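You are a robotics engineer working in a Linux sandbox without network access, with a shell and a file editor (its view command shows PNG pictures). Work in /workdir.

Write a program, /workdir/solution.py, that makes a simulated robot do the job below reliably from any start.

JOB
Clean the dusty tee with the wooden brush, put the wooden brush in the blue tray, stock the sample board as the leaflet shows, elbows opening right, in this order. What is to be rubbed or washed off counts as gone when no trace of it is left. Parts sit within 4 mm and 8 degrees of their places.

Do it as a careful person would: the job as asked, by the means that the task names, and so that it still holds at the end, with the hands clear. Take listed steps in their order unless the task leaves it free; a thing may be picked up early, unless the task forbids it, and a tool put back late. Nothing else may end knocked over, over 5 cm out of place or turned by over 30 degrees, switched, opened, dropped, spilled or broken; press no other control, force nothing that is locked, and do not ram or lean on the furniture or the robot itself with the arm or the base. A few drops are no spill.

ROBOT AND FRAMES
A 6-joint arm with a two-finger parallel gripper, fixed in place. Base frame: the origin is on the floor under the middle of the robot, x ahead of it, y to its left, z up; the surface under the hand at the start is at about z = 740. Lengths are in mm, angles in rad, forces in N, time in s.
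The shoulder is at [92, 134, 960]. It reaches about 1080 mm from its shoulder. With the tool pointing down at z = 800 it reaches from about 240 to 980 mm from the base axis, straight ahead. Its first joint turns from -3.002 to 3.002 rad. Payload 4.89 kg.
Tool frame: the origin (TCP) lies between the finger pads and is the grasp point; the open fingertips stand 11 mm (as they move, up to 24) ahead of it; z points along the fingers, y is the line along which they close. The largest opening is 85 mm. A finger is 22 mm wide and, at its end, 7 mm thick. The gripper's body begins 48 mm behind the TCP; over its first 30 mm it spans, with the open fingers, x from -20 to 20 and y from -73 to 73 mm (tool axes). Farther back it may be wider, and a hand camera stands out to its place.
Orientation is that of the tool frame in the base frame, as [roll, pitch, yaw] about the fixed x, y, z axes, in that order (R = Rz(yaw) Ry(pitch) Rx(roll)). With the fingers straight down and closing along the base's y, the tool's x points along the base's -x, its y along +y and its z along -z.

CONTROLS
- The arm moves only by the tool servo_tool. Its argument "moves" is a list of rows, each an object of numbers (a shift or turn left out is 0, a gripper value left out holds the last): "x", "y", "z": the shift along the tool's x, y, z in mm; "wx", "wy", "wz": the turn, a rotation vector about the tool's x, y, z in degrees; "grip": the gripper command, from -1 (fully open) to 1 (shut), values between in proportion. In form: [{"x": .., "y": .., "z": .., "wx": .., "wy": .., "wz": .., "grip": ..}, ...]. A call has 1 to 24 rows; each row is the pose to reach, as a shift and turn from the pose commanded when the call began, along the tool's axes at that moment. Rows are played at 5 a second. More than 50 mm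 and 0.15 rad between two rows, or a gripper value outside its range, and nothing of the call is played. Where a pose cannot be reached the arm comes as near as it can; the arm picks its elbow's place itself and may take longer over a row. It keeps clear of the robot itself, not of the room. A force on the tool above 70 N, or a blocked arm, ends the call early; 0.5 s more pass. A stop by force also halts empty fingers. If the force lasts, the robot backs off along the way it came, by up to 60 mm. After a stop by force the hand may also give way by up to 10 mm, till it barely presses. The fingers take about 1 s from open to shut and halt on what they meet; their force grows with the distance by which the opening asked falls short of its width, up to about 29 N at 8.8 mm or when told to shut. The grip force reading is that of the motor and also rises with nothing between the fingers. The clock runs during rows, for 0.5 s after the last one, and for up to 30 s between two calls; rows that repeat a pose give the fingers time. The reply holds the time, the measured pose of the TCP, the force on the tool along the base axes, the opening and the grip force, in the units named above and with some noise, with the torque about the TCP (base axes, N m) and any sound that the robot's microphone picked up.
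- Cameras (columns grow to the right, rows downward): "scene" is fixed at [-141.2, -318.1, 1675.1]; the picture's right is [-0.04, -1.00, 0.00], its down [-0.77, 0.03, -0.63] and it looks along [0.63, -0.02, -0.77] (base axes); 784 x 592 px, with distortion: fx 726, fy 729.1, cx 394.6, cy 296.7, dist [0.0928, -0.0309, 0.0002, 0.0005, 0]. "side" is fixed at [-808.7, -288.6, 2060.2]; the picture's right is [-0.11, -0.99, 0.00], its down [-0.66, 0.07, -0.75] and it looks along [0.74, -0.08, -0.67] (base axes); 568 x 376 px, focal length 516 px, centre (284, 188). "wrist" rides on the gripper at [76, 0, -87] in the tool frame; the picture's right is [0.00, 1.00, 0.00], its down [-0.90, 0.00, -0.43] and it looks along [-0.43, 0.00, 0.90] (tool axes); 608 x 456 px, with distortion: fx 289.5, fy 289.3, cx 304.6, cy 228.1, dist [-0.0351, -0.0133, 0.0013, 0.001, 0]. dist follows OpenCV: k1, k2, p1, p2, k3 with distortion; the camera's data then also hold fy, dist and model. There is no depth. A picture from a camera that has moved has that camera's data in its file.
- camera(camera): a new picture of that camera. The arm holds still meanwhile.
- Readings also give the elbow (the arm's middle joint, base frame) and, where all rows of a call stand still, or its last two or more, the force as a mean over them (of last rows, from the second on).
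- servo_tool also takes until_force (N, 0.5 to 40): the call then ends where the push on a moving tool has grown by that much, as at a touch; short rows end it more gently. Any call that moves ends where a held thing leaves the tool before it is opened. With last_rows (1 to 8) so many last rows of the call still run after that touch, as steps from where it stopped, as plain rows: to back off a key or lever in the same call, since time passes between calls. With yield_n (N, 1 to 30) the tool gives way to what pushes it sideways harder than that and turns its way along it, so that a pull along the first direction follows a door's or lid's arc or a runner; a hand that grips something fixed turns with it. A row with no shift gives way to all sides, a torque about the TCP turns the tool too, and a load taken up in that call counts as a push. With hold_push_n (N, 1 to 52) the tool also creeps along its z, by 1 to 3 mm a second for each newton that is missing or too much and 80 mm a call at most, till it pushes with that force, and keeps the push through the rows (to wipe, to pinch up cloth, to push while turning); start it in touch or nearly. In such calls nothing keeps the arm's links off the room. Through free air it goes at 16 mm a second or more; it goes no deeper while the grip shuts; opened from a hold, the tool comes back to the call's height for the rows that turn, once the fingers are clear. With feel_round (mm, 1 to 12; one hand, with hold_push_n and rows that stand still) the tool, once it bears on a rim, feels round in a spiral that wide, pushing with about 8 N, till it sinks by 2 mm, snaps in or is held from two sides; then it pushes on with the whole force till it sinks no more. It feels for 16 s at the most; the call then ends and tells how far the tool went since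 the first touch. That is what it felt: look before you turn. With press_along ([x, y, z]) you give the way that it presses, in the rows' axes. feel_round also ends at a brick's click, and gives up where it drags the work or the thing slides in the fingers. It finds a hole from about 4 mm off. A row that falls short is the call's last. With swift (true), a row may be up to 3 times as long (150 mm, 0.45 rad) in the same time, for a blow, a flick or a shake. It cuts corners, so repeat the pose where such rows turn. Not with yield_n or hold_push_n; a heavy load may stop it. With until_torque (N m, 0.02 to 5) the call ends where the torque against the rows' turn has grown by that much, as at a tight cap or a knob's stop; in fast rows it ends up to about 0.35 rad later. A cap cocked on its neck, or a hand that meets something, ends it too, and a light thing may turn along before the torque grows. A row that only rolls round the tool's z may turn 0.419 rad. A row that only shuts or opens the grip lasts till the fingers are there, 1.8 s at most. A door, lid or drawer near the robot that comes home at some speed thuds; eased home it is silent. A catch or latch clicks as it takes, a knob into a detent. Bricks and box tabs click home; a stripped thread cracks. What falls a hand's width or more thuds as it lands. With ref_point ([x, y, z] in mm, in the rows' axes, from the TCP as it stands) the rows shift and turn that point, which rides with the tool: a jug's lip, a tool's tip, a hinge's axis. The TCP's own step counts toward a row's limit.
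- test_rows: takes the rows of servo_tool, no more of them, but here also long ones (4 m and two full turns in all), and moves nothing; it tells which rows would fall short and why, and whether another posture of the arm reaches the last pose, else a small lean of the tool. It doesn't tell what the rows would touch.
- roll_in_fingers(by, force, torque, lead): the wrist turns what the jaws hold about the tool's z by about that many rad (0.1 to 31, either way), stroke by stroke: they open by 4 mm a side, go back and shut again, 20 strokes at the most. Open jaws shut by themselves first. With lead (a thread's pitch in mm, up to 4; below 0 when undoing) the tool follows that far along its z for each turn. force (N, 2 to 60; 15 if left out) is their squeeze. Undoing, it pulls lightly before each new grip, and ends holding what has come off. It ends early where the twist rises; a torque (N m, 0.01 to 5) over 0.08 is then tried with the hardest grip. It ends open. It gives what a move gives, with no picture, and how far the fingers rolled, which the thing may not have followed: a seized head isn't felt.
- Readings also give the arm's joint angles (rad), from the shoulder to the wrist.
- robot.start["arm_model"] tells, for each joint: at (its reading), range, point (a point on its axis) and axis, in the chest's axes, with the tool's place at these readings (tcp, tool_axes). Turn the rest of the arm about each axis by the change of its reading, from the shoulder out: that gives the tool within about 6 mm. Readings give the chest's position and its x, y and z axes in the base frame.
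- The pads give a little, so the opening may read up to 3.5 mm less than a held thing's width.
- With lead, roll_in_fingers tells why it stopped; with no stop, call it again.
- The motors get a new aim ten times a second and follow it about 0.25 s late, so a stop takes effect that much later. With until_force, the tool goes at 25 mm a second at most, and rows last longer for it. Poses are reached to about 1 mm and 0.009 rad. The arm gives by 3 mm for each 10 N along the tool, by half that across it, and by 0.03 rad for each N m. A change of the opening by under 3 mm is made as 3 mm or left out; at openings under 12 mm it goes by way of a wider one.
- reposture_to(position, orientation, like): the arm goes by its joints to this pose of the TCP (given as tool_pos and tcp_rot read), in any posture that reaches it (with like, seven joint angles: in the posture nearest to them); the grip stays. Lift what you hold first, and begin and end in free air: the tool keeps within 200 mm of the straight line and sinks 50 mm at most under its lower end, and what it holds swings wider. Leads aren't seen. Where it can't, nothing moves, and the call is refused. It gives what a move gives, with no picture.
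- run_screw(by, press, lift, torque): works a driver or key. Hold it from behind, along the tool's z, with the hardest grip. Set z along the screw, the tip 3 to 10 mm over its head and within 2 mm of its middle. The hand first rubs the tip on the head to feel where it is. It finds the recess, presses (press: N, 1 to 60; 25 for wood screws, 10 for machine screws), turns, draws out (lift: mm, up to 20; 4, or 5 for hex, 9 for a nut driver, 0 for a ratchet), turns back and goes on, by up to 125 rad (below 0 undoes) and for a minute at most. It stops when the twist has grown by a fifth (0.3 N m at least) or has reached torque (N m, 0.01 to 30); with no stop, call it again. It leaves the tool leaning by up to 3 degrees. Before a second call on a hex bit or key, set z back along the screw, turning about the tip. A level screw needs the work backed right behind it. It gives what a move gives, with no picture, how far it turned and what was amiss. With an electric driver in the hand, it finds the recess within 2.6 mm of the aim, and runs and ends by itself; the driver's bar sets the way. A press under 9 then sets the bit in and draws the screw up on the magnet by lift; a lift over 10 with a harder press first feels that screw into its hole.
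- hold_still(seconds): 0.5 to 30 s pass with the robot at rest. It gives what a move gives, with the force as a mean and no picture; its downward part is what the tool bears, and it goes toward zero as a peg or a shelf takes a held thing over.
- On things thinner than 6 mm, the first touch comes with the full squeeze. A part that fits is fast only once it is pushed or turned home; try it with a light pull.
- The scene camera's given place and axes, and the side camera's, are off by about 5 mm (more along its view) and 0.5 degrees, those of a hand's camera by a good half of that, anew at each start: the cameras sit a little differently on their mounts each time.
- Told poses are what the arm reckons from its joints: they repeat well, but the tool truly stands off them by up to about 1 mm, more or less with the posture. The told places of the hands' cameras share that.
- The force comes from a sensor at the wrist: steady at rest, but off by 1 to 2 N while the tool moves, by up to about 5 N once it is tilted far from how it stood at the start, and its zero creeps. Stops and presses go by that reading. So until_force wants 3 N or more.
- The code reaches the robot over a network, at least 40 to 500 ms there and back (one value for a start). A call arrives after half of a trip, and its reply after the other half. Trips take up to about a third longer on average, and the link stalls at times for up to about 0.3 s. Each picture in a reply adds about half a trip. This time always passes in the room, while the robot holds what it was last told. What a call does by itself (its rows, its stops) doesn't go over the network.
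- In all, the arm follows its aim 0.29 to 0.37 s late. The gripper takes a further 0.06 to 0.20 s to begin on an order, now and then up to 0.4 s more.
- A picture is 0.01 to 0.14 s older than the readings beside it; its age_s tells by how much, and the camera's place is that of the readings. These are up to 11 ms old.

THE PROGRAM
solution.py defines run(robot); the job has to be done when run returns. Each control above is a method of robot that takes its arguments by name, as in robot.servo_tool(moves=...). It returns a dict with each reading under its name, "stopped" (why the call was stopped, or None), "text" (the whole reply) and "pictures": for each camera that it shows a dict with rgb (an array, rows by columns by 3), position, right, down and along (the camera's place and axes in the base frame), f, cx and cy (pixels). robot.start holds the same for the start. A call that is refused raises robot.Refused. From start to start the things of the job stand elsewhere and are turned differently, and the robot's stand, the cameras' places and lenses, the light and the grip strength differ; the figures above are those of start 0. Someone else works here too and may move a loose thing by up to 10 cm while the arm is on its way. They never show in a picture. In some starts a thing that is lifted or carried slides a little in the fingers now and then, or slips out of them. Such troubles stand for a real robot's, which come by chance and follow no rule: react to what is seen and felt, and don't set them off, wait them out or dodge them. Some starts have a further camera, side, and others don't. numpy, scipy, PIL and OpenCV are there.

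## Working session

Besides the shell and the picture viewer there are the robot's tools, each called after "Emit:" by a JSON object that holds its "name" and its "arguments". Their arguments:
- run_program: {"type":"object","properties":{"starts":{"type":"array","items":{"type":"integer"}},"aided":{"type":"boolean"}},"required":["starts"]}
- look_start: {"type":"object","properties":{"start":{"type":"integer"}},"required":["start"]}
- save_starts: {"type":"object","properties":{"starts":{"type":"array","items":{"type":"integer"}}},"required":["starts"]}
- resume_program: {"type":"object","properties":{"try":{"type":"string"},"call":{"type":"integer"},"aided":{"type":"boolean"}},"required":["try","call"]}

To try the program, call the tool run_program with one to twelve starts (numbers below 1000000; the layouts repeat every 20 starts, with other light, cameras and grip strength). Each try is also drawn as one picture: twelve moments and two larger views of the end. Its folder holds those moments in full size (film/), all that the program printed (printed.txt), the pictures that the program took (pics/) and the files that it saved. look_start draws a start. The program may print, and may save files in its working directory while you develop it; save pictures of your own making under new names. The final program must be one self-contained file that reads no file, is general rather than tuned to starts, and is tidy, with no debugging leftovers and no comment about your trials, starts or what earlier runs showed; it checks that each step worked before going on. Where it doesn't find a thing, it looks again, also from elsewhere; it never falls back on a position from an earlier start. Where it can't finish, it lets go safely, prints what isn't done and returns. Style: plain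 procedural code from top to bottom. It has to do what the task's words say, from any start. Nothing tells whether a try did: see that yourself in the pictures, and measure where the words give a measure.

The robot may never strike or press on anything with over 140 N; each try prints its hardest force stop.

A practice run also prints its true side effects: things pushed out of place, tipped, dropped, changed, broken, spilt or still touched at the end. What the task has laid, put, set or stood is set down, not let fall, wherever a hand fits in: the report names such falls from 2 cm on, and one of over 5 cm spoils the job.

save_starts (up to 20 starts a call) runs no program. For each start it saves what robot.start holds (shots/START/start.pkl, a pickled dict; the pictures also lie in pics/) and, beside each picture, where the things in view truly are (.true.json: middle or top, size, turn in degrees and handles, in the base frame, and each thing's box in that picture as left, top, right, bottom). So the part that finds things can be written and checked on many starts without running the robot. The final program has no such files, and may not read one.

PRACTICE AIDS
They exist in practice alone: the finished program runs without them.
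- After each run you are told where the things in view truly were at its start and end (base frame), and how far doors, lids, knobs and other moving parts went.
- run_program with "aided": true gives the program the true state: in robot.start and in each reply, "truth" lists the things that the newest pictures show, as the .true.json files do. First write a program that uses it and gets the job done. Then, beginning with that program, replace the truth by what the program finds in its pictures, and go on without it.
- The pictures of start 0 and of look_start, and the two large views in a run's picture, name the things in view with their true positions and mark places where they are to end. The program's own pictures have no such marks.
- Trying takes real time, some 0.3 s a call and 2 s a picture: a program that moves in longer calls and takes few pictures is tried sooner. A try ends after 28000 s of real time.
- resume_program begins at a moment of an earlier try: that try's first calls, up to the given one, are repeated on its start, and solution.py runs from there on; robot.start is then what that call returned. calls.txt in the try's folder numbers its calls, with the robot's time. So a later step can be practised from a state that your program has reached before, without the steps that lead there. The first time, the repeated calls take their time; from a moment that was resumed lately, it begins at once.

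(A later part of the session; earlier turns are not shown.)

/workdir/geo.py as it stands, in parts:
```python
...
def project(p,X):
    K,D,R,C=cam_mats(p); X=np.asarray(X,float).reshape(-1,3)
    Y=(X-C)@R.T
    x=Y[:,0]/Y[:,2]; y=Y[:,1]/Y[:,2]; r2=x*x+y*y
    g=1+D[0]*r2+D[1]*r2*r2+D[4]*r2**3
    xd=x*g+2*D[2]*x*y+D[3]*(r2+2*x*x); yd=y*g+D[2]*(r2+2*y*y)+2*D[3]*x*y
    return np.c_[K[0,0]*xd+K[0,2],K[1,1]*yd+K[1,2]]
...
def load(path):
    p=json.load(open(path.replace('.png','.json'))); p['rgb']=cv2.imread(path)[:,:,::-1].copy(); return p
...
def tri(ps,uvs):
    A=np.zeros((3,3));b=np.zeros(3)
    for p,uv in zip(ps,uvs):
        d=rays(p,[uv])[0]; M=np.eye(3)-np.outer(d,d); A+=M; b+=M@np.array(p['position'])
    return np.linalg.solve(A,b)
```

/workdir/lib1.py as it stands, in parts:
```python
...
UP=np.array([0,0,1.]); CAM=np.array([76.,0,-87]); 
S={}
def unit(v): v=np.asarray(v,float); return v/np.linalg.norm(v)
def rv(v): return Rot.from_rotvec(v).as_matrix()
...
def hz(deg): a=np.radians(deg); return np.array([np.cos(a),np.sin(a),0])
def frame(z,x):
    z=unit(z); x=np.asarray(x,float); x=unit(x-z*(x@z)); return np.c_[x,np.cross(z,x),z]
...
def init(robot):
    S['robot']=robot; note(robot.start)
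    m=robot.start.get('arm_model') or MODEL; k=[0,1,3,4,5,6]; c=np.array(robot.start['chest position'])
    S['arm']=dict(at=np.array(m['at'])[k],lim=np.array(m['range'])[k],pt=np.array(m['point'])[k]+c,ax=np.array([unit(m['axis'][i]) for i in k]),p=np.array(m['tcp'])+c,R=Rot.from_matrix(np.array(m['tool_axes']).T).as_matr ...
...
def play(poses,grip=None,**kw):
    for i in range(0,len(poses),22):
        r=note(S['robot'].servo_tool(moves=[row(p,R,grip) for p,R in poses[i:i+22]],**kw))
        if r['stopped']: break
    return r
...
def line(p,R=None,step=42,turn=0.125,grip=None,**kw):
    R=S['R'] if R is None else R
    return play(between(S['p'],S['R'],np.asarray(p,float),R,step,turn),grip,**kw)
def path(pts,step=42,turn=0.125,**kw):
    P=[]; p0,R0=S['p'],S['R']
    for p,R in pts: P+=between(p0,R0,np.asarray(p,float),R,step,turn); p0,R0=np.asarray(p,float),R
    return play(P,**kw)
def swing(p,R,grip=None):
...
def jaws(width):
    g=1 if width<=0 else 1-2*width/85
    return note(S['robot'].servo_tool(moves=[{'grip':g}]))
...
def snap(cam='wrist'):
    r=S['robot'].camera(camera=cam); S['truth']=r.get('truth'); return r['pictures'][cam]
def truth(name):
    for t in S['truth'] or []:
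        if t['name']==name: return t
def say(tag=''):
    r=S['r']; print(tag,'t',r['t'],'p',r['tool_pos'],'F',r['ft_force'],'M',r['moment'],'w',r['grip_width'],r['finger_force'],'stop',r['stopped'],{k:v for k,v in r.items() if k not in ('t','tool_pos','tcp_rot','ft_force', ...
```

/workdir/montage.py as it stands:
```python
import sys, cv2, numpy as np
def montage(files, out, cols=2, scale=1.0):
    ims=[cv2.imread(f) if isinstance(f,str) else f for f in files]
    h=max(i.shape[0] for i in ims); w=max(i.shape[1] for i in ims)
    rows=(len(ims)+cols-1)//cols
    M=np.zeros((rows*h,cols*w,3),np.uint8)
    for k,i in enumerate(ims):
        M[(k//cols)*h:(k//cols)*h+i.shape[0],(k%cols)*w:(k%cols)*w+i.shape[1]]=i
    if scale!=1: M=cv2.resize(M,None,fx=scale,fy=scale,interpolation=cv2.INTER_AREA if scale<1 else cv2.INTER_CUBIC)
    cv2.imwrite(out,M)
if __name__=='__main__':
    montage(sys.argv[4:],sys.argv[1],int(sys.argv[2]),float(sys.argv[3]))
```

Emit:
{"name": "resume_program", "arguments": {"try": "007_start0", "call": 19, "aided": true}}

```text
start 0: the program ran to its end; ended at 66 s after 22 calls; force stops 2, the hardest at 70 N; side effects: none; picture: runs/008_start0/film.png
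truly, at the start (base frame, mm): wooden brush middle [316.0, -511.0, 763.0], turned 75.0 degrees; dusty tee middle [406.0, -375.0, 753.0], turned -44.0 degrees; sample tray top [320.0, -615.0, 744.0], turned -135.0 degrees; large sample tee middle [742.0, -177.0, 756.0], turned 33.0 degrees; large sample elbow middle [506.0, -296.0, 756.0], turned -30.0 degrees; small sample coupler middle [558.0, -220.0, 753.0], turned -12.0 degrees; small sample elbow middle [648.0, -142.0, 753.0], turned -45.0 degrees
truly, at the end (base frame, mm): wooden brush middle [316.0, -511.0, 763.0], turned 75.0 degrees; dusty tee middle [618.0, -386.0, 791.0], turned 46.0 degrees; sample tray top [320.0, -615.0, 744.0], turned -135.0 degrees; large sample tee middle [742.0, -177.0, 756.0], turned 33.0 degrees; large sample elbow middle [506.0, -296.0, 756.0], turned -30.0 degrees; small sample coupler middle [558.0, -220.0, 753.0], turned -12.0 degrees; small sample elbow middle [648.0, -142.0, 753.0], turned -45.0 degrees; brush rest middle [395.0, -525.0, 750.0], turned -35.0 degrees; sample board leaflet middle [896.0, -541.0, 873.0], turned -136.0 degrees; blue tray middle [320.0, -615.0, 750.0], turned -135.0 degrees
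 t 28.3 p [600.2, -387.8, 828.3] F [0.3, -0.5, 15.5] M [-0.01, -0.04, 0.0] w 26.4 28.2 stop None {"joints allow a turn about the tool's z of": [2.967, -2.967]}
{'name': 'dusty tee', 'centre': [618.0, -386.0, 791.0], 'size': [78.0, 53.0, 27.0], 'yaw': -106.0, 'tilt': 90, 'foot_top_z': [752.0, 830.0]}
 t 30.6 p [600.2, -387.8, 828.3] F [1.2, -0.9, -0.8] M [0.06, 0.04, -0.01] w 45.6 0.0 stop None {'mean force': [1.22, -0.91, -0.83], "joints allow a turn about the tool's z of": [2.967, -2.967]}
{'name': 'dusty tee', 'centre': [618.0, -386.0, 791.0], 'size': [78.0, 53.0, 27.0], 'yaw': 46.0, 'tilt': 90, 'foot_top_z': [752.0, 830.0]}
{'name': 'dusty tee', 'centre': [618.0, -386.0, 791.0], 'size': [78.0, 53.0, 27.0], 'yaw': 46.0, 'tilt': 90, 'foot_top_z': [752.0, 830.0]}
[-0.39985648  1.32425655  0.71961519  0.53148444  2.77762959 -0.06468024] [ 651.35143919 -349.827997    780.290959  ] [-0.69105371 -0.72250349 -0.02082017]
 t 46.7 p [651.5, -350.6, 802.2] F [-3.2, -3.1, 7.9] M [0.74, -0.7, -0.01] w 85.1 0.1 stop stopped in row 3: the force on the tool passed its limit at 70 N (the readings are from after the stop); the commanded pose is now the measured one {"joints allow a turn about the tool's z of": [0.524, -1.047], 'stops so far': '1, the hardest at 70 N', 'stopped in row 3': 'the force on the tool passed its limit at 70 N (the readings are from after the stop); the commanded pose is now the measured one'}
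[-1.26108073  1.12979435  1.15330029  0.7565878   0.48865468  0.04902584] [ 565.54372374 -438.68448751  780.290959  ] [ 0.69794593  0.71584775 -0.02082017]
 t 59.2 p [566.4, -438.3, 802.7] F [-3.1, 0.5, 0.8] M [-0.06, 0.09, -0.42] w 85.1 0.0 stop stopped in row 3: the force on the tool passed its limit at 70 N (the readings are from after the stop); the commanded pose is now the measured one {"joints allow a turn about the tool's z of": [2.967, -2.967], 'stops so far': '2, the hardest at 70 N', 'stopped in row 3': 'the force on the tool passed its limit at 70 N (the readings are from after the stop); the commanded pose is now the measured one'}
```

```bash
cd /workdir; python3 - <<'E'
from geo import *
from montage import montage
import glob
f=sorted(glob.glob('runs/008_start0/pics/*wrist.png'))
ims=[]
for g,zc in zip(f[-5:],(800,815,815,795,795)):
    p=load(g); u,v=project(p,[611,-392,zc])[0].astype(int)
    x=max(0,u-100); y=max(0,v-110)
    im=p['rgb'][y:y+220,x:x+200,::-1]
    ims.append(cv2.resize((255*np.clip(im/255*1.4,0,1)**0.8).astype(np.uint8),None,fx=3,fy=3,interpolation=cv2.INTER_CUBIC))
montage(ims,'v/a.png',3)
E
```

```text
(no output)
```

View /workdir/v/a.png

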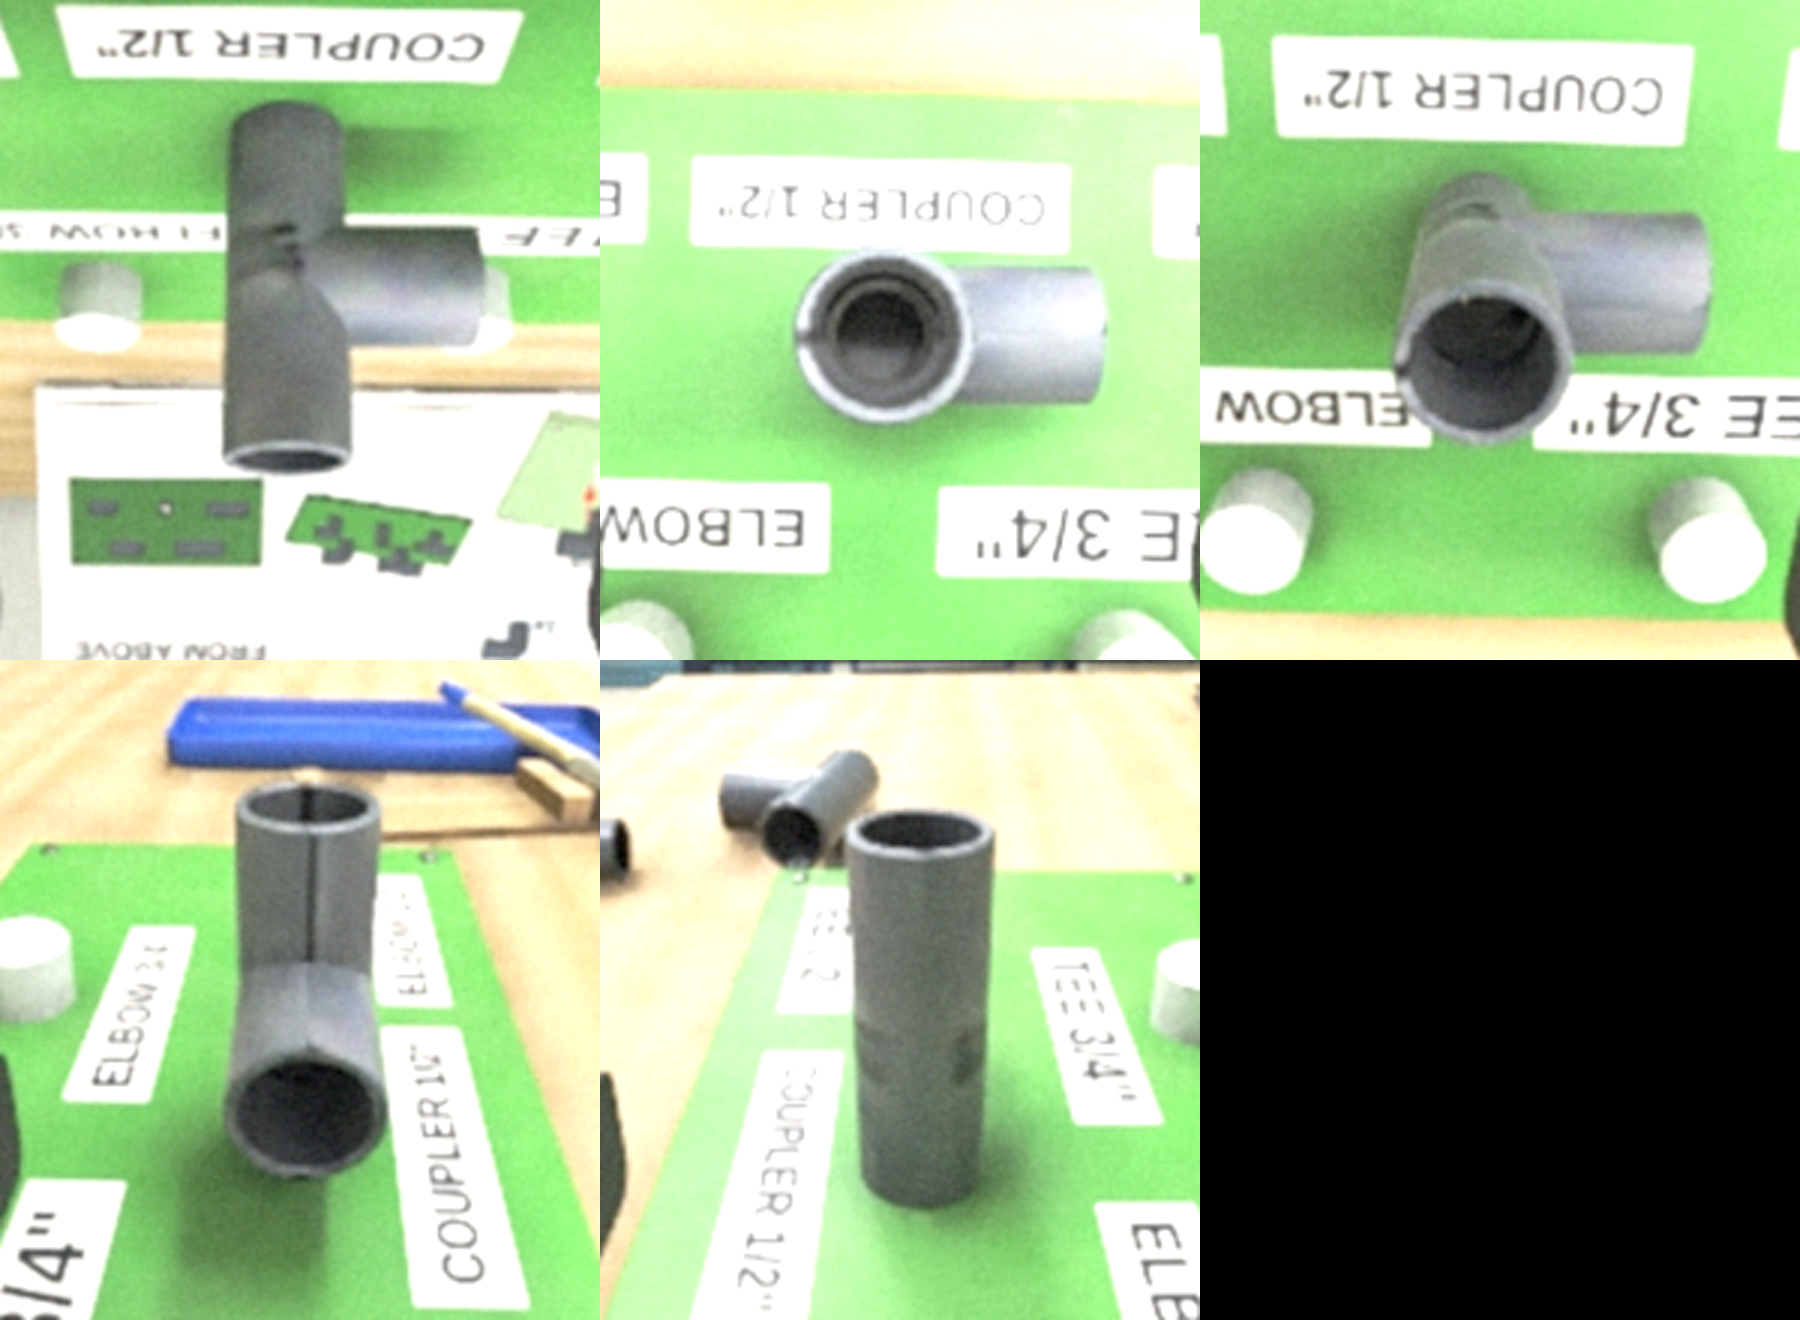

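```bash
cd /workdir
cat > exp1.py <<'E'
def run(robot):
    init(robot)
    a=hz(-44); b=hz(46)
    jaws(45); line(S['p']-S['R'][:,2]*60); line(S['p']+UP*80)
    u=unit(hz(75)-UP*np.tan(np.radians(8))); v=np.cross(UP,hz(75)); n=np.cross(u,v)
    n=rv(-u*np.radians(19.5)*SG)@n
    th=np.radians(45)
    R=frame(u*np.sin(th)-n*np.cos(th),u)
    c=np.array([316,-511,763.])
    g=c-u*55-R[:,2]*8
    swing(g+UP*170,R,grip=0.2)
    line(g-R[:,2]*50,R); snap()
    line(g,R,step=15); say()
    jaws(0); say('shut'); snap()
    line(g+UP*170,R); snap(); print(truth('wooden brush'))
    R2=frame(-UP,-a)
    swing([600,-400,1000],R2); snap(); print(truth('wooden brush'),S['p'])
SG=-1
E
cat lib1.py exp1.py > solution.py
python3 - <<'E'
from geo import *
L=lambda n: load(f'runs/003_start0/pics/{n:03d}_wrist.png')
a=np.radians(75); ex=np.array([np.cos(a),np.sin(a),0]); ey=np.array([np.sin(a),-np.cos(a),0]); o=np.array([316,-511,763.])
def px(n,x,y): return project(L(n),o+ex*(x/4-150)+ey*(y/4-50))[0]
for A,B in (((797,127),(840,945-800)),((810,258),(820,1048-800)),((712,126),(733,938-800))):
    X=tri([L(6),L(11)],[px(6,*A),px(11,*B)]); print((X-o)@ex,(X-o)@ey,X[2])
E
```

```text
52.183848531572515 -19.328005406735304 750.3689503003833
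53.44677214052258 13.09589952094791 761.434755231374
28.62099747467192 -18.618352275638188 757.0473187814221
```

```bash
cd /workdir; sed -i 's/^SG=-1/SG=1/' exp1.py; cat lib1.py exp1.py > solution.py
```

```text
(no output)
```

Emit:
{"name": "resume_program", "arguments": {"try": "007_start0", "call": 19, "aided": true}}

```text
start 0: the program ran to its end; ended at 46 s after 13 calls; force stops 0; side effects: sample brush is still touched; picture: runs/009_start0/film.png
truly, at the start (base frame, mm): wooden brush middle [316.0, -511.0, 763.0], turned 75.0 degrees; dusty tee middle [406.0, -375.0, 753.0], turned -44.0 degrees; sample tray top [320.0, -615.0, 744.0], turned -135.0 degrees; large sample tee middle [742.0, -177.0, 756.0], turned 33.0 degrees; large sample elbow middle [506.0, -296.0, 756.0], turned -30.0 degrees; small sample coupler middle [558.0, -220.0, 753.0], turned -12.0 degrees; small sample elbow middle [648.0, -142.0, 753.0], turned -45.0 degrees
truly, at the end (base frame, mm): wooden brush middle [572.0, -374.0, 953.0], turned 137.0 degrees; dusty tee middle [618.0, -386.0, 791.0], turned 46.0 degrees; sample tray top [320.0, -615.0, 744.0], turned -135.0 degrees; large sample tee middle [742.0, -177.0, 756.0], turned 33.0 degrees; large sample elbow middle [506.0, -296.0, 756.0], turned -30.0 degrees; small sample coupler middle [558.0, -220.0, 753.0], turned -12.0 degrees; small sample elbow middle [648.0, -142.0, 753.0], turned -45.0 degrees; brush rest middle [395.0, -525.0, 750.0], turned -35.0 degrees; sample board leaflet middle [896.0, -541.0, 873.0], turned -136.0 degrees; blue tray middle [320.0, -615.0, 750.0], turned -135.0 degrees
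 t 38.0 p [298.8, -567.6, 776.9] F [-1.6, 1.1, -0.6] M [-0.09, -0.19, -0.21] w 34.4 0.0 stop None {"joints allow a turn about the tool's z of": [2.967, -2.967]}
shut t 39.7 p [298.6, -567.4, 775.9] F [-1.6, 1.3, -0.5] M [-0.12, -0.18, -0.22] w 18.4 28.2 stop None {'mean force': [-1.55, 0.98, -0.39], "joints allow a turn about the tool's z of": [2.967, -2.967]}
{'name': 'wooden brush', 'centre': [317.0, -511.0, 935.0], 'size': [198.0, 52.0, 13.0], 'yaw': 75.0, 'tilt': 21, 'foot_top_z': [907.0, 962.0]}
{'name': 'wooden brush', 'centre': [572.0, -374.0, 953.0], 'size': [198.0, 52.0, 13.0], 'yaw': 137.0, 'tilt': 45, 'foot_top_z': [879.0, 1028.0]} [ 599.6 -399.9  999.6]
```

```bash
cd /workdir; d=$(ls -d runs/* | tail -1); tail -3 $d/calls.txt; python3 montage.py v/a.png 4 0.75 $(ls $d/pics/*_wrist.png | tail -4)
```

```text
30 42.2 s camera
31 45.3 s servo_tool
32 45.5 s camera
```

View /workdir/v/a.png

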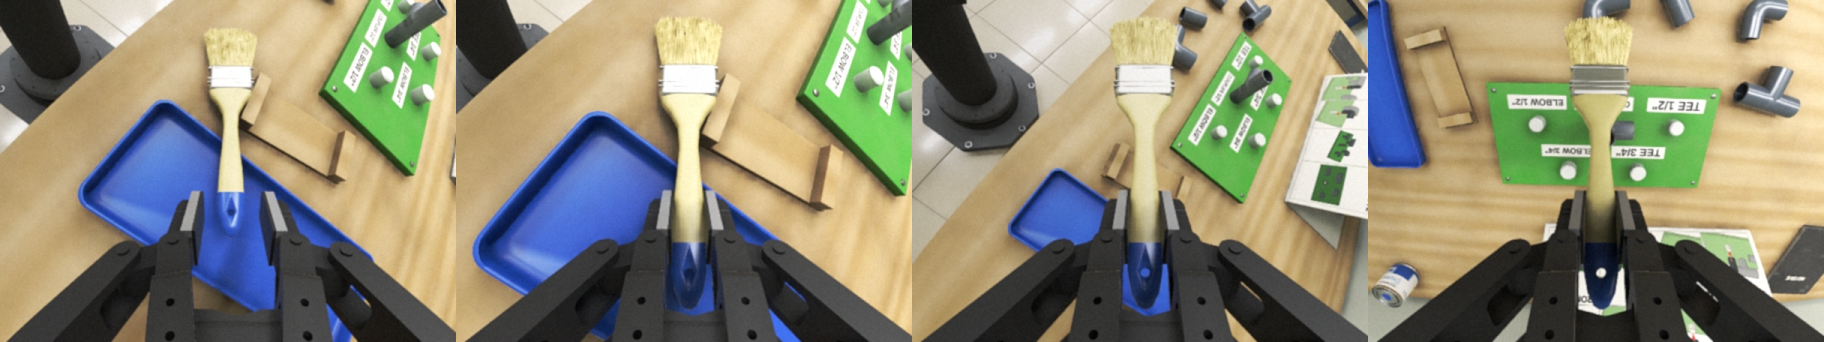

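```bash
cd /workdir
cat > expc.py <<'E'
TIP=np.array([108,0,116.6]); UT=unit([1,0,1]); BT=frame(UT,[1,0,-1])
def bR(u,n): return frame(u,n)@BT.T
def bp(t,u,n):
    R=bR(u,n); return np.asarray(t,float)-R@TIP,R
RC=np.array([[0,1,0],[-0.9035,0,-0.4285],[-0.4285,0,0.9035]])
def view_pose(t,d,dist,up,xn=0.42,yn=-0.25):
    r=RC.T@unit([xn,yn,1]); R=frame(d,up)@frame(r,[1,0,0]).T
    return np.asarray(t,float)-unit(d)*dist-R@CAM,R
E
cat > exp1.py <<'E'
def run(robot):
    init(robot)
    a=hz(-44); b=hz(46); top=np.array([608.7,-394.5,830])
    def insp():
        p,R=view_pose(top,-UP-0.3*b,135,-a,xn=-0.45)
        path([(S['p']+UP*50,S['R']),(p+UP*70,R),(p,R)]); snap(); print(truth('dusty tee'))
        path([(p+UP*70,R),bp(top+UP*40,-UP,-a)])
    insp()
    for depth in (5,12,20):
        path([bp(top+UP*3,-UP,-a)])
        path([bp(top-UP*depth,-UP,-a)],step=6); say(); snap()
        path([bp(top+UP*3,-UP,-a),bp(top-UP*depth,-UP,-a)]*2+[bp(top+UP*10,-UP,-a)],step=8)
        insp()
E
cat lib1.py expc.py exp1.py > solution.py
cat > crops.py <<'E'
from geo import *
from montage import montage
import glob,sys
def crops(files,X,half=60,s=4,cols=4,gain=1.4,out='v/a.png',flip=False):
    ims=[]
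    for g in files:
        p=load(g); u,v=project(p,X)[0].astype(int)
        im=cv2.copyMakeBorder(p['rgb'][:,:,::-1],300,300,300,300,0)[max(0,v+300-half):v+300+half,max(0,u+300-half):u+300+half]
        if flip: im=im[::-1,::-1]
        ims.append(cv2.resize((255*np.clip(im/255*gain,0,1)**0.9).astype(np.uint8),None,fx=s,fy=s,interpolation=cv2.INTER_CUBIC))
    montage(ims,out,cols)
def last(k=-1): return sorted(glob.glob(sorted(glob.glob('runs/*'))[k]+'/pics/*wrist.png'),key=lambda f:int(f.split('/')[-1].split('_')[0]))
E
```

```text
(no output)
```

Emit:
{"name": "resume_program", "arguments": {"try": "009_start0", "call": 31, "aided": true}}

```text
start 0: the program ran to its end; ended at 88 s after 24 calls; force stops 0; side effects: sample brush is still touched; picture: runs/010_start0/film.png
truly, at the start (base frame, mm): wooden brush middle [316.0, -511.0, 763.0], turned 75.0 degrees; dusty tee middle [406.0, -375.0, 753.0], turned -44.0 degrees; sample tray top [320.0, -615.0, 744.0], turned -135.0 degrees; large sample tee middle [742.0, -177.0, 756.0], turned 33.0 degrees; large sample elbow middle [506.0, -296.0, 756.0], turned -30.0 degrees; small sample coupler middle [558.0, -220.0, 753.0], turned -12.0 degrees; small sample elbow middle [648.0, -142.0, 753.0], turned -45.0 degrees
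truly, at the end (base frame, mm): wooden brush middle [614.0, -401.0, 972.0], turned -47.0 degrees; dusty tee middle [618.0, -388.0, 791.0], turned 45.0 degrees; sample tray top [320.0, -615.0, 744.0], turned -135.0 degrees; large sample tee middle [742.0, -177.0, 756.0], turned 33.0 degrees; large sample elbow middle [506.0, -296.0, 756.0], turned -30.0 degrees; small sample coupler middle [558.0, -220.0, 753.0], turned -12.0 degrees; small sample elbow middle [648.0, -142.0, 753.0], turned -45.0 degrees; brush rest middle [395.0, -525.0, 750.0], turned -35.0 degrees; sample board leaflet middle [896.0, -541.0, 873.0], turned -136.0 degrees
{'name': 'dusty tee', 'centre': [619.0, -387.0, 791.0], 'size': [78.0, 53.0, 27.0], 'yaw': 23.0, 'tilt': 89, 'foot_top_z': [751.0, 831.0]}
 t 53.2 p [604.4, -390.3, 987.5] F [1.5, -1.3, 4.6] M [0.03, 0.07, -0.04] w 18.4 29.1 stop None {"joints allow a turn about the tool's z of": [2.967, -2.967]}
{'name': 'dusty tee', 'centre': [619.0, -388.0, 791.0], 'size': [78.0, 53.0, 27.0], 'yaw': 41.0, 'tilt': 90, 'foot_top_z': [752.0, 830.0]}
 t 64.5 p [604.5, -390.4, 981.9] F [1.4, -1.4, 8.0] M [-0.13, 0.14, -0.02] w 18.8 29.1 stop None {"joints allow a turn about the tool's z of": [2.967, -2.967]}
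{'name': 'dusty tee', 'centre': [618.0, -388.0, 791.0], 'size': [78.0, 53.0, 27.0], 'yaw': 41.0, 'tilt': 90, 'foot_top_z': [752.0, 830.0]}
 t 76.9 p [605.0, -390.3, 968.8] F [1.4, -0.6, -1.3] M [0.02, 0.05, -0.05] w 18.8 29.0 stop None {"joints allow a turn about the tool's z of": [2.967, -2.967]}
{'name': 'dusty tee', 'centre': [618.0, -388.0, 791.0], 'size': [78.0, 53.0, 27.0], 'yaw': -139.0, 'tilt': 90, 'foot_top_z': [752.0, 830.0]}
```

```bash
cd /workdir; python3 -c "
from crops import *
f=last(); crops(f[0::2]+f[1::2],[611,-392,825],half=55)"
```

```text
(no output)
```

View /workdir/v/a.png

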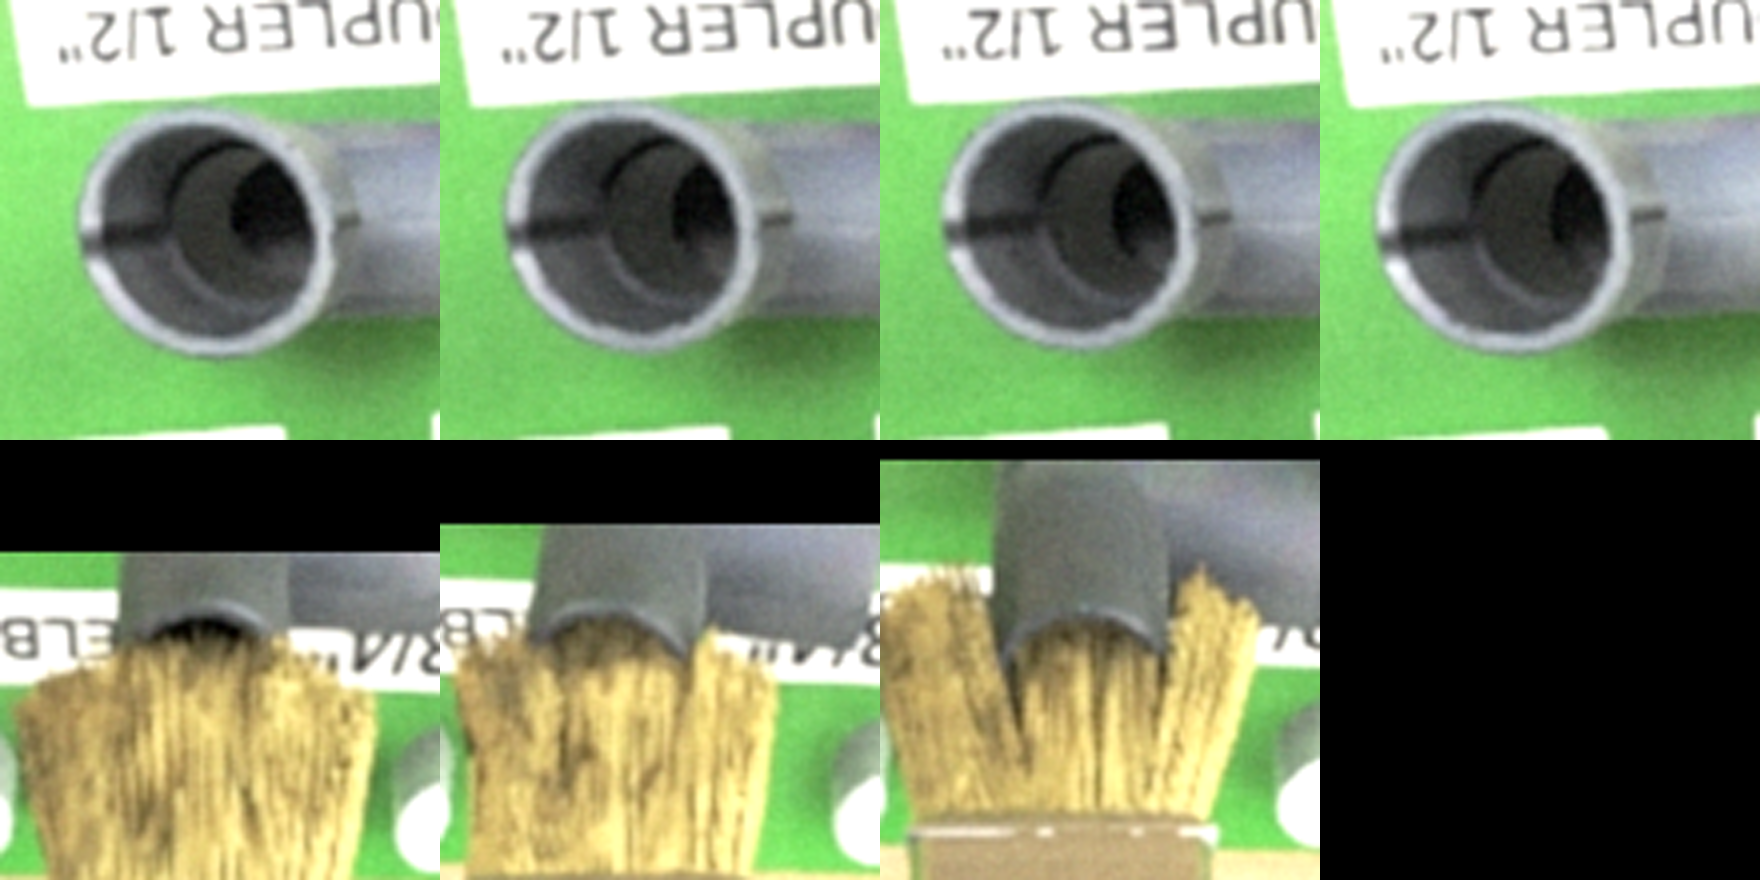

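```bash
cd /workdir; cat > exp1.py <<'E'
def run(robot):
    init(robot)
    a=hz(-44); b=hz(46); top=np.array([608.7,-394.5,830])
    def insp():
        p,R=view_pose(top,-UP-0.3*b,135,-a,xn=-0.45)
        p2,R2=view_pose(top-UP*15,-UP-0.9*a,135,-a,xn=-0.45)
        path([(S['p']+UP*50,S['R']),(p+UP*70,R),(p,R)]); snap(); print(truth('dusty tee'))
        path([(p+UP*70,R),(p2+UP*70,R2),(p2,R2)]); snap()
        path([(p2+UP*70,R2),bp(top+UP*40,-UP,-a)])
    insp()
    for depth,rad,n in ((15,6,3),(15,10,3),(25,10,3)):
        path([bp(top+UP*3,-UP,-a)])
        path([bp(top-UP*20,-UP,-a),bp(top-UP*depth,-UP,-a)],step=6); say()
        play([bp(top-UP*depth+rad*hz(60*i),-UP,-a) for i in range(6*n)]); say()
        path([bp(top+UP*10,-UP,-a)],step=12)
        insp()
E
cat lib1.py expc.py exp1.py > solution.py
```

```text
(no output)
```

Emit:
{"name": "resume_program", "arguments": {"try": "009_start0", "call": 31, "aided": true}}

```text
start 0: the program ran to its end; ended at 109 s after 32 calls; force stops 0; side effects: sample brush is still touched; picture: runs/011_start0/film.png
truly, at the start (base frame, mm): wooden brush middle [316.0, -511.0, 763.0], turned 75.0 degrees; dusty tee middle [406.0, -375.0, 753.0], turned -44.0 degrees; sample tray top [320.0, -615.0, 744.0], turned -135.0 degrees; large sample tee middle [742.0, -177.0, 756.0], turned 33.0 degrees; large sample elbow middle [506.0, -296.0, 756.0], turned -30.0 degrees; small sample coupler middle [558.0, -220.0, 753.0], turned -12.0 degrees; small sample elbow middle [648.0, -142.0, 753.0], turned -45.0 degrees
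truly, at the end (base frame, mm): wooden brush middle [658.0, -364.0, 873.0], turned 118.0 degrees; dusty tee middle [618.0, -388.0, 791.0], turned 51.0 degrees; sample tray top [320.0, -615.0, 744.0], turned -135.0 degrees; large sample tee middle [742.0, -177.0, 756.0], turned 33.0 degrees; large sample elbow middle [506.0, -296.0, 756.0], turned -30.0 degrees; small sample coupler middle [558.0, -220.0, 753.0], turned -12.0 degrees; small sample elbow middle [648.0, -142.0, 753.0], turned -45.0 degrees; sample board leaflet middle [896.0, -541.0, 873.0], turned -136.0 degrees; brush rest middle [395.0, -525.0, 750.0], turned -35.0 degrees; blue tray middle [320.0, -615.0, 750.0], turned -135.0 degrees
{'name': 'dusty tee', 'centre': [619.0, -387.0, 791.0], 'size': [78.0, 53.0, 27.0], 'yaw': 23.0, 'tilt': 89, 'foot_top_z': [751.0, 831.0]}
 t 57.3 p [604.3, -390.2, 974.2] F [1.8, -1.1, 0.4] M [0.07, 0.09, -0.06] w 18.4 28.7 stop None {"joints allow a turn about the tool's z of": [2.967, -2.967]}
 t 61.7 p [607.0, -395.6, 973.2] F [1.3, -0.9, 0.5] M [0.09, 0.08, -0.02] w 18.4 28.8 stop None {"joints allow a turn about the tool's z of": [2.967, -2.967]}
{'name': 'dusty tee', 'centre': [618.0, -388.0, 791.0], 'size': [78.0, 53.0, 27.0], 'yaw': 44.0, 'tilt': 90, 'foot_top_z': [752.0, 830.0]}
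 t 76.0 p [604.5, -390.2, 973.8] F [1.8, -1.2, -1.2] M [0.1, 0.09, -0.06] w 18.8 29.1 stop None {"joints allow a turn about the tool's z of": [2.967, -2.967]}
 t 80.4 p [609.0, -398.6, 973.8] F [1.1, -0.6, -1.2] M [0.03, 0.02, -0.03] w 18.8 29.1 stop None {"joints allow a turn about the tool's z of": [2.967, -2.967]}
{'name': 'dusty tee', 'centre': [618.0, -388.0, 791.0], 'size': [78.0, 53.0, 27.0], 'yaw': -129.0, 'tilt': 90, 'foot_top_z': [752.0, 830.0]}
 t 94.7 p [604.6, -389.7, 964.2] F [1.5, -0.5, -1.1] M [0.04, 0.07, -0.06] w 18.8 29.2 stop None {"joints allow a turn about the tool's z of": [2.967, -2.967]}
 t 99.1 p [609.0, -398.8, 963.3] F [1.2, -0.9, -1.6] M [0.04, 0.01, -0.03] w 18.8 28.6 stop None {"joints allow a turn about the tool's z of": [2.967, -2.967]}
{'name': 'dusty tee', 'centre': [618.0, -388.0, 791.0], 'size': [78.0, 53.0, 27.0], 'yaw': 51.0, 'tilt': 90, 'foot_top_z': [752.0, 830.0]}
```

```bash
cd /workdir; python3 -c "
from crops import *
f=last(); crops(f[0::2]+f[1::2],[614,-389,815],half=70,s=3)"
```

```text
(no output)
```

View /workdir/v/a.png

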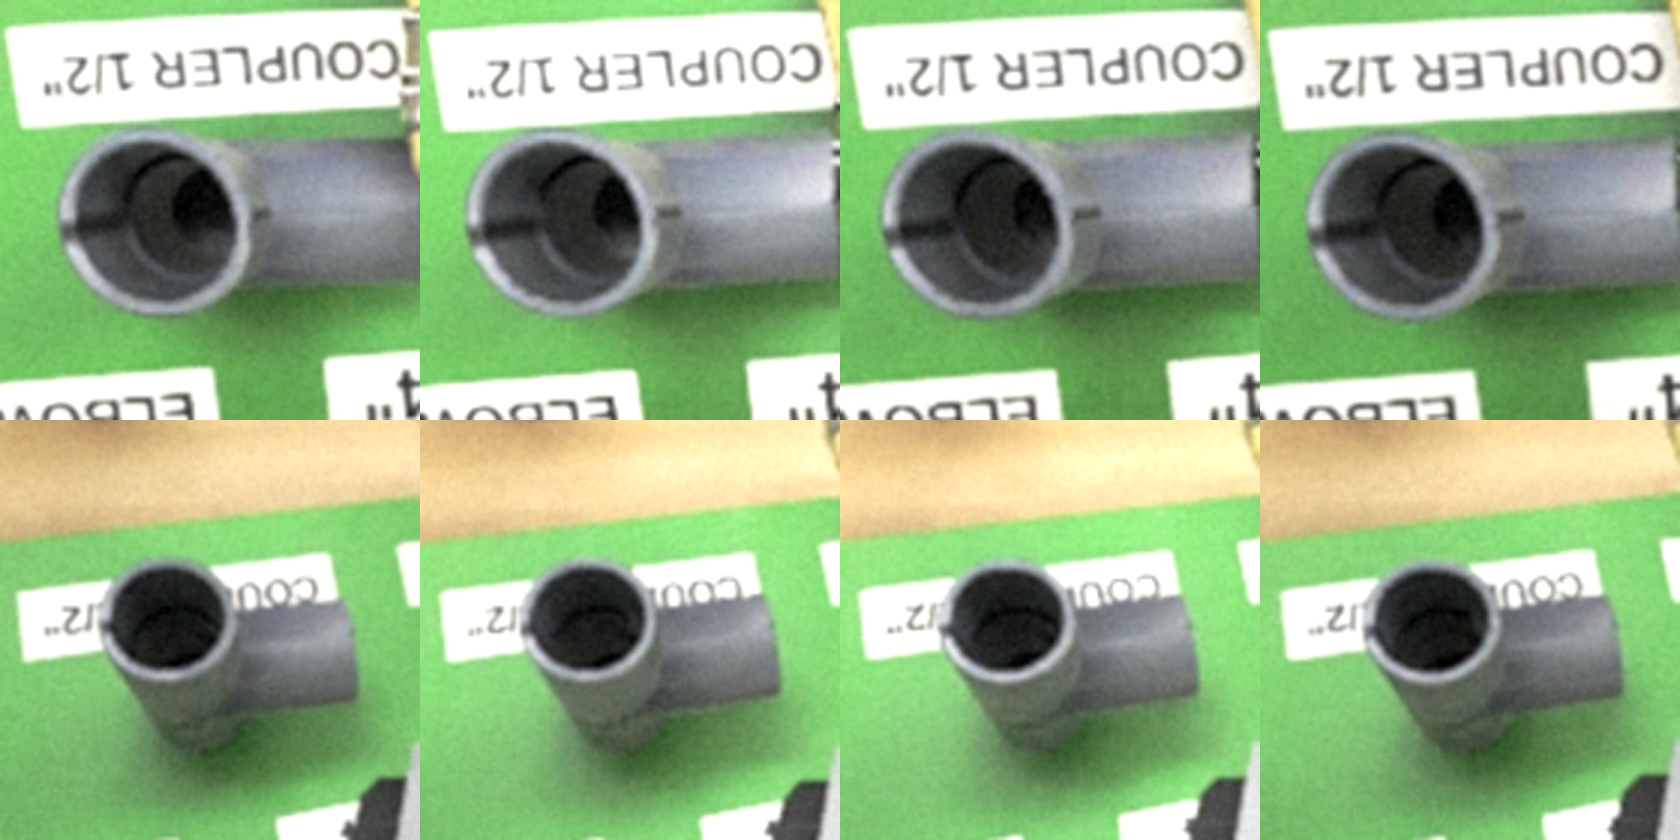

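```bash
cd /workdir; tail -5 runs/011_start0/calls.txt; python3 montage.py v/a.png 3 0.6 $(ls runs/011_start0/film/*.png | tail -3); cat > exp1.py <<'E'
def run(robot):
    init(robot)
    a=hz(-44); b=hz(46); top=np.array([608.7,-394.5,830]); c=top-UP*39
    u=unit(-UP*0.5-b*0.87); n=UP
    def insp():
        p,R=view_pose(c+b*20,-UP-0.3*b,160,-a,xn=-0.42)
        swing(p+UP*70,R); line(p,R); snap(); print(truth('dusty tee'))
        line(p+UP*70,R)
    insp()
    u=unit(-UP+a*0.0+b*-0.8)
    for k in (1,1,2,4):
        s0=c+b*16+UP*5; s1=c+b*50+UP*5
        swing(*bp(s0+UP*80+b*20,u,n)); 
        path([bp(s0+UP*25,u,n)])
        path([bp(s0,u,n),bp(s1,u,n),bp(s1+UP*20,u,n),bp(s0+UP*25,u,n)]*k,step=15); say()
        path([bp(s0+UP*80+b*20,u,n)])
        insp()
E
cat lib1.py expc.py exp1.py > solution.py
```

```text
59 103.9 s servo_tool
60 104.2 s camera
61 107.0 s servo_tool
62 107.3 s camera
63 108.4 s servo_tool
```

View /workdir/v/a.png

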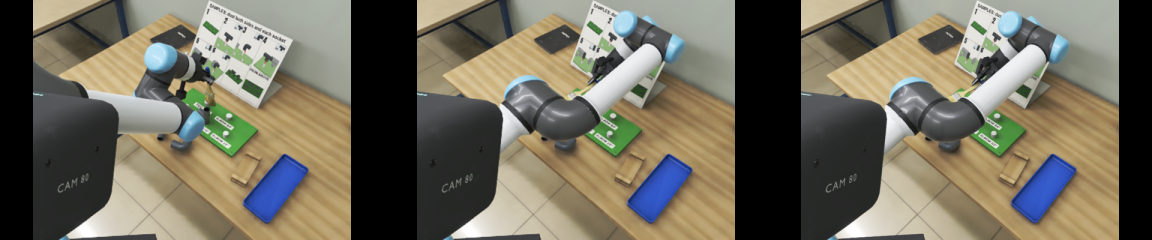

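Emit:
{"name": "resume_program", "arguments": {"try": "009_start0", "call": 31, "aided": true}}

```text
start 0: the program ran to its end; ended at 121 s after 37 calls; force stops 0; side effects: sample brush is still touched; picture: runs/012_start0/film.png
truly, at the start (base frame, mm): wooden brush middle [316.0, -511.0, 763.0], turned 75.0 degrees; dusty tee middle [406.0, -375.0, 753.0], turned -44.0 degrees; sample tray top [320.0, -615.0, 744.0], turned -135.0 degrees; large sample tee middle [742.0, -177.0, 756.0], turned 33.0 degrees; large sample elbow middle [506.0, -296.0, 756.0], turned -30.0 degrees; small sample coupler middle [558.0, -220.0, 753.0], turned -12.0 degrees; small sample elbow middle [648.0, -142.0, 753.0], turned -45.0 degrees
truly, at the end (base frame, mm): wooden brush middle [675.0, -350.0, 874.0], turned 128.0 degrees; dusty tee middle [618.0, -387.0, 791.0], turned 44.0 degrees; sample tray top [320.0, -615.0, 744.0], turned -135.0 degrees; large sample tee middle [742.0, -177.0, 756.0], turned 33.0 degrees; large sample elbow middle [506.0, -296.0, 756.0], turned -30.0 degrees; small sample coupler middle [558.0, -220.0, 753.0], turned -12.0 degrees; small sample elbow middle [648.0, -142.0, 753.0], turned -45.0 degrees; sample board leaflet middle [896.0, -541.0, 873.0], turned -136.0 degrees; brush rest middle [395.0, -525.0, 750.0], turned -35.0 degrees
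{'name': 'dusty tee', 'centre': [618.0, -386.0, 791.0], 'size': [78.0, 53.0, 27.0], 'yaw': 46.0, 'tilt': 90, 'foot_top_z': [752.0, 830.0]}
 t 57.6 p [685.8, -314.7, 949.3] F [0.1, 0.2, -0.5] M [-0.02, 0.02, -0.01] w 18.1 28.6 stop None {"joints allow a turn about the tool's z of": [4.538, -1.571]}
{'name': 'dusty tee', 'centre': [618.0, -388.0, 791.0], 'size': [78.0, 53.0, 27.0], 'yaw': 42.0, 'tilt': 90, 'foot_top_z': [752.0, 830.0]}
 t 73.0 p [685.9, -315.3, 949.1] F [0.2, 0.3, -0.3] M [-0.03, 0.05, -0.02] w 18.1 29.0 stop None {"joints allow a turn about the tool's z of": [4.538, -1.571]}
{'name': 'dusty tee', 'centre': [618.0, -388.0, 791.0], 'size': [78.0, 53.0, 27.0], 'yaw': 44.0, 'tilt': 90, 'foot_top_z': [752.0, 830.0]}
 t 90.7 p [685.3, -314.9, 948.3] F [-0.4, 0.8, -0.1] M [-0.1, -0.05, -0.03] w 18.1 28.7 stop None {"joints allow a turn about the tool's z of": [4.538, -1.571]}
{'name': 'dusty tee', 'centre': [618.0, -387.0, 791.0], 'size': [78.0, 53.0, 27.0], 'yaw': 43.0, 'tilt': 90, 'foot_top_z': [752.0, 830.0]}
 t 113.0 p [684.6, -315.6, 948.8] F [0.2, 0.4, -0.1] M [-0.06, 0.05, -0.01] w 18.1 28.9 stop None {"joints allow a turn about the tool's z of": [4.538, -1.396]}
{'name': 'dusty tee', 'centre': [618.0, -387.0, 791.0], 'size': [78.0, 53.0, 27.0], 'yaw': 44.0, 'tilt': 90, 'foot_top_z': [752.0, 830.0]}
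```

```bash
cd /workdir; python3 -c "
from crops import *
f=last(); crops(f,[620,-383,800],half=60,s=3,cols=5,out='v/b.png')"
```

```text
(no output)
```

View /workdir/v/b.png

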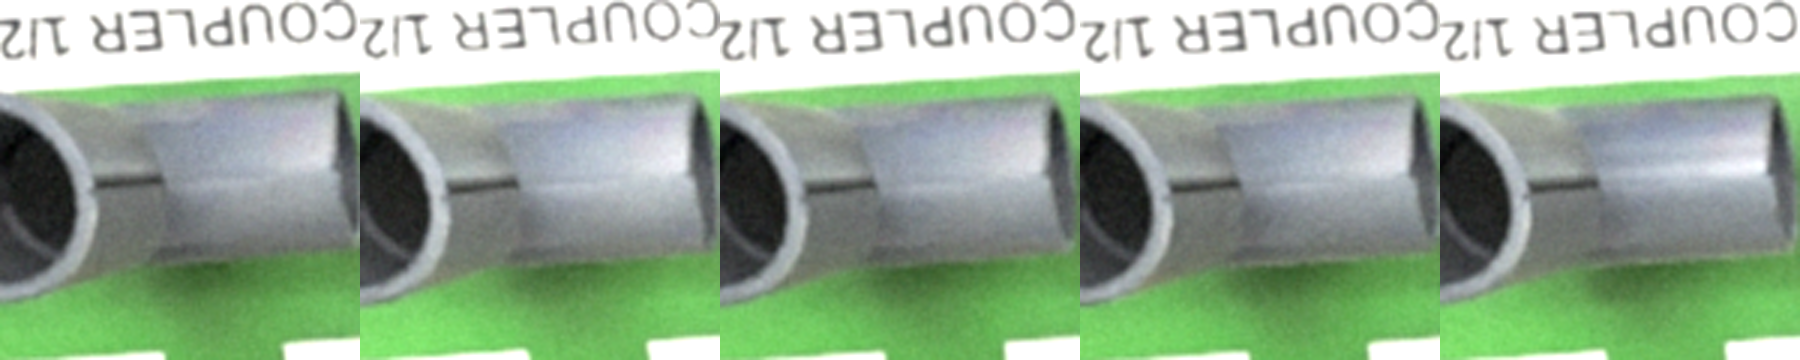

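```bash
cd /workdir
cat > exp1.py <<'E'
def run(robot):
    init(robot)
    a=hz(-44); b=hz(46); top=np.array([608.7,-394.5,830]); c=top-UP*39
    def insp():
        p,R=view_pose(c+b*10,-UP*0.9+a,190,-a+UP*0,xn=-0.36,yn=-0.1)
        p,R=view_pose(c+b*10,-UP*0.75+a,185,UP,xn=-0.36,yn=-0.1) if 0 else view_pose(c+b*10,-UP*1.2+a,175,b,xn=0.40,yn=-0.1)
        swing(p+UP*70,R); line(p,R); snap(); print(truth('dusty tee'),S['r']['stopped'])
        line(p+UP*70,R)
    def insp2():
        for d in (-0.35,0.35):
            p,R=view_pose(top,-UP+d*a,140,b,xn=0.45)
            swing(p+UP*70,R); line(p,R); snap()
            line(p+UP*70,R)
    insp(); insp2()
    u=unit(-UP+a*0.3); n=-a
    for k in (1,2,4):
        s0=c-a*5+UP*28; s1=c-a*5-UP*32
        swing(*bp(s0+UP*60-a*30,u,n)); 
        path([bp(s0-a*30,u,n)])
        path([bp(s1-a*30,u,n),bp(s1,u,n),bp(s0,u,n),bp(s0-a*30,u,n)]*k,step=20); say()
        path([bp(s0+UP*60-a*30,u,n)])
        insp()
    insp2()
E
cat lib1.py expc.py exp1.py > solution.py
```

```text
(no output)
```

Emit:
{"name": "resume_program", "arguments": {"try": "009_start0", "call": 31, "aided": true}}

```text
start 0: the program ran to its end; ended at 130 s after 45 calls; force stops 0; side effects: sample brush is still touched; picture: runs/013_start0/film.png
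truly, at the start (base frame, mm): wooden brush middle [316.0, -511.0, 763.0], turned 75.0 degrees; dusty tee middle [406.0, -375.0, 753.0], turned -44.0 degrees; sample tray top [320.0, -615.0, 744.0], turned -135.0 degrees; large sample tee middle [742.0, -177.0, 756.0], turned 33.0 degrees; large sample elbow middle [506.0, -296.0, 756.0], turned -30.0 degrees; small sample coupler middle [558.0, -220.0, 753.0], turned -12.0 degrees; small sample elbow middle [648.0, -142.0, 753.0], turned -45.0 degrees
truly, at the end (base frame, mm): wooden brush middle [559.0, -365.0, 897.0], turned 54.0 degrees; dusty tee middle [618.0, -388.0, 791.0], turned 30.0 degrees; sample tray top [320.0, -615.0, 744.0], turned -135.0 degrees; large sample tee middle [742.0, -177.0, 756.0], turned 33.0 degrees; large sample elbow middle [506.0, -296.0, 756.0], turned -30.0 degrees; small sample coupler middle [558.0, -220.0, 753.0], turned -12.0 degrees; small sample elbow middle [648.0, -142.0, 753.0], turned -45.0 degrees; brush rest middle [395.0, -525.0, 750.0], turned -35.0 degrees; blue tray middle [320.0, -615.0, 750.0], turned -135.0 degrees; sample board leaflet middle [896.0, -541.0, 873.0], turned -136.0 degrees
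{'name': 'dusty tee', 'centre': [618.0, -386.0, 791.0], 'size': [78.0, 53.0, 27.0], 'yaw': 46.0, 'tilt': 90, 'foot_top_z': [752.0, 830.0]} None
 t 70.2 p [546.4, -334.9, 969.7] F [1.4, -1.3, -1.0] M [0.09, 0.02, -0.01] w 18.4 28.6 stop None {"joints allow a turn about the tool's z of": [2.967, -2.967]}
{'name': 'dusty tee', 'centre': [618.0, -387.0, 791.0], 'size': [78.0, 53.0, 27.0], 'yaw': 42.0, 'tilt': 90, 'foot_top_z': [752.0, 830.0]} None
 t 88.2 p [547.1, -334.9, 969.5] F [1.2, -1.5, -1.8] M [0.04, -0.07, 0.03] w 18.4 28.8 stop None {"joints allow a turn about the tool's z of": [2.967, -2.967]}
{'name': 'dusty tee', 'centre': [618.0, -388.0, 791.0], 'size': [78.0, 53.0, 27.0], 'yaw': 46.0, 'tilt': 90, 'foot_top_z': [752.0, 830.0]} None
 t 111.2 p [546.8, -334.8, 969.4] F [1.6, -1.5, -1.5] M [0.05, -0.03, -0.01] w 18.4 28.8 stop None {"joints allow a turn about the tool's z of": [2.967, -2.967]}
{'name': 'dusty tee', 'centre': [618.0, -388.0, 791.0], 'size': [78.0, 53.0, 27.0], 'yaw': 30.0, 'tilt': 90, 'foot_top_z': [752.0, 830.0]} None
```

```bash
cd /workdir; python3 -c "
from crops import *
f=last(); crops([f[i] for i in (0,3,4,5,1,2,6,7)],[615,-388,800],half=75,s=3,cols=4,out='v/b.png')"
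```

```text
(no output)
```

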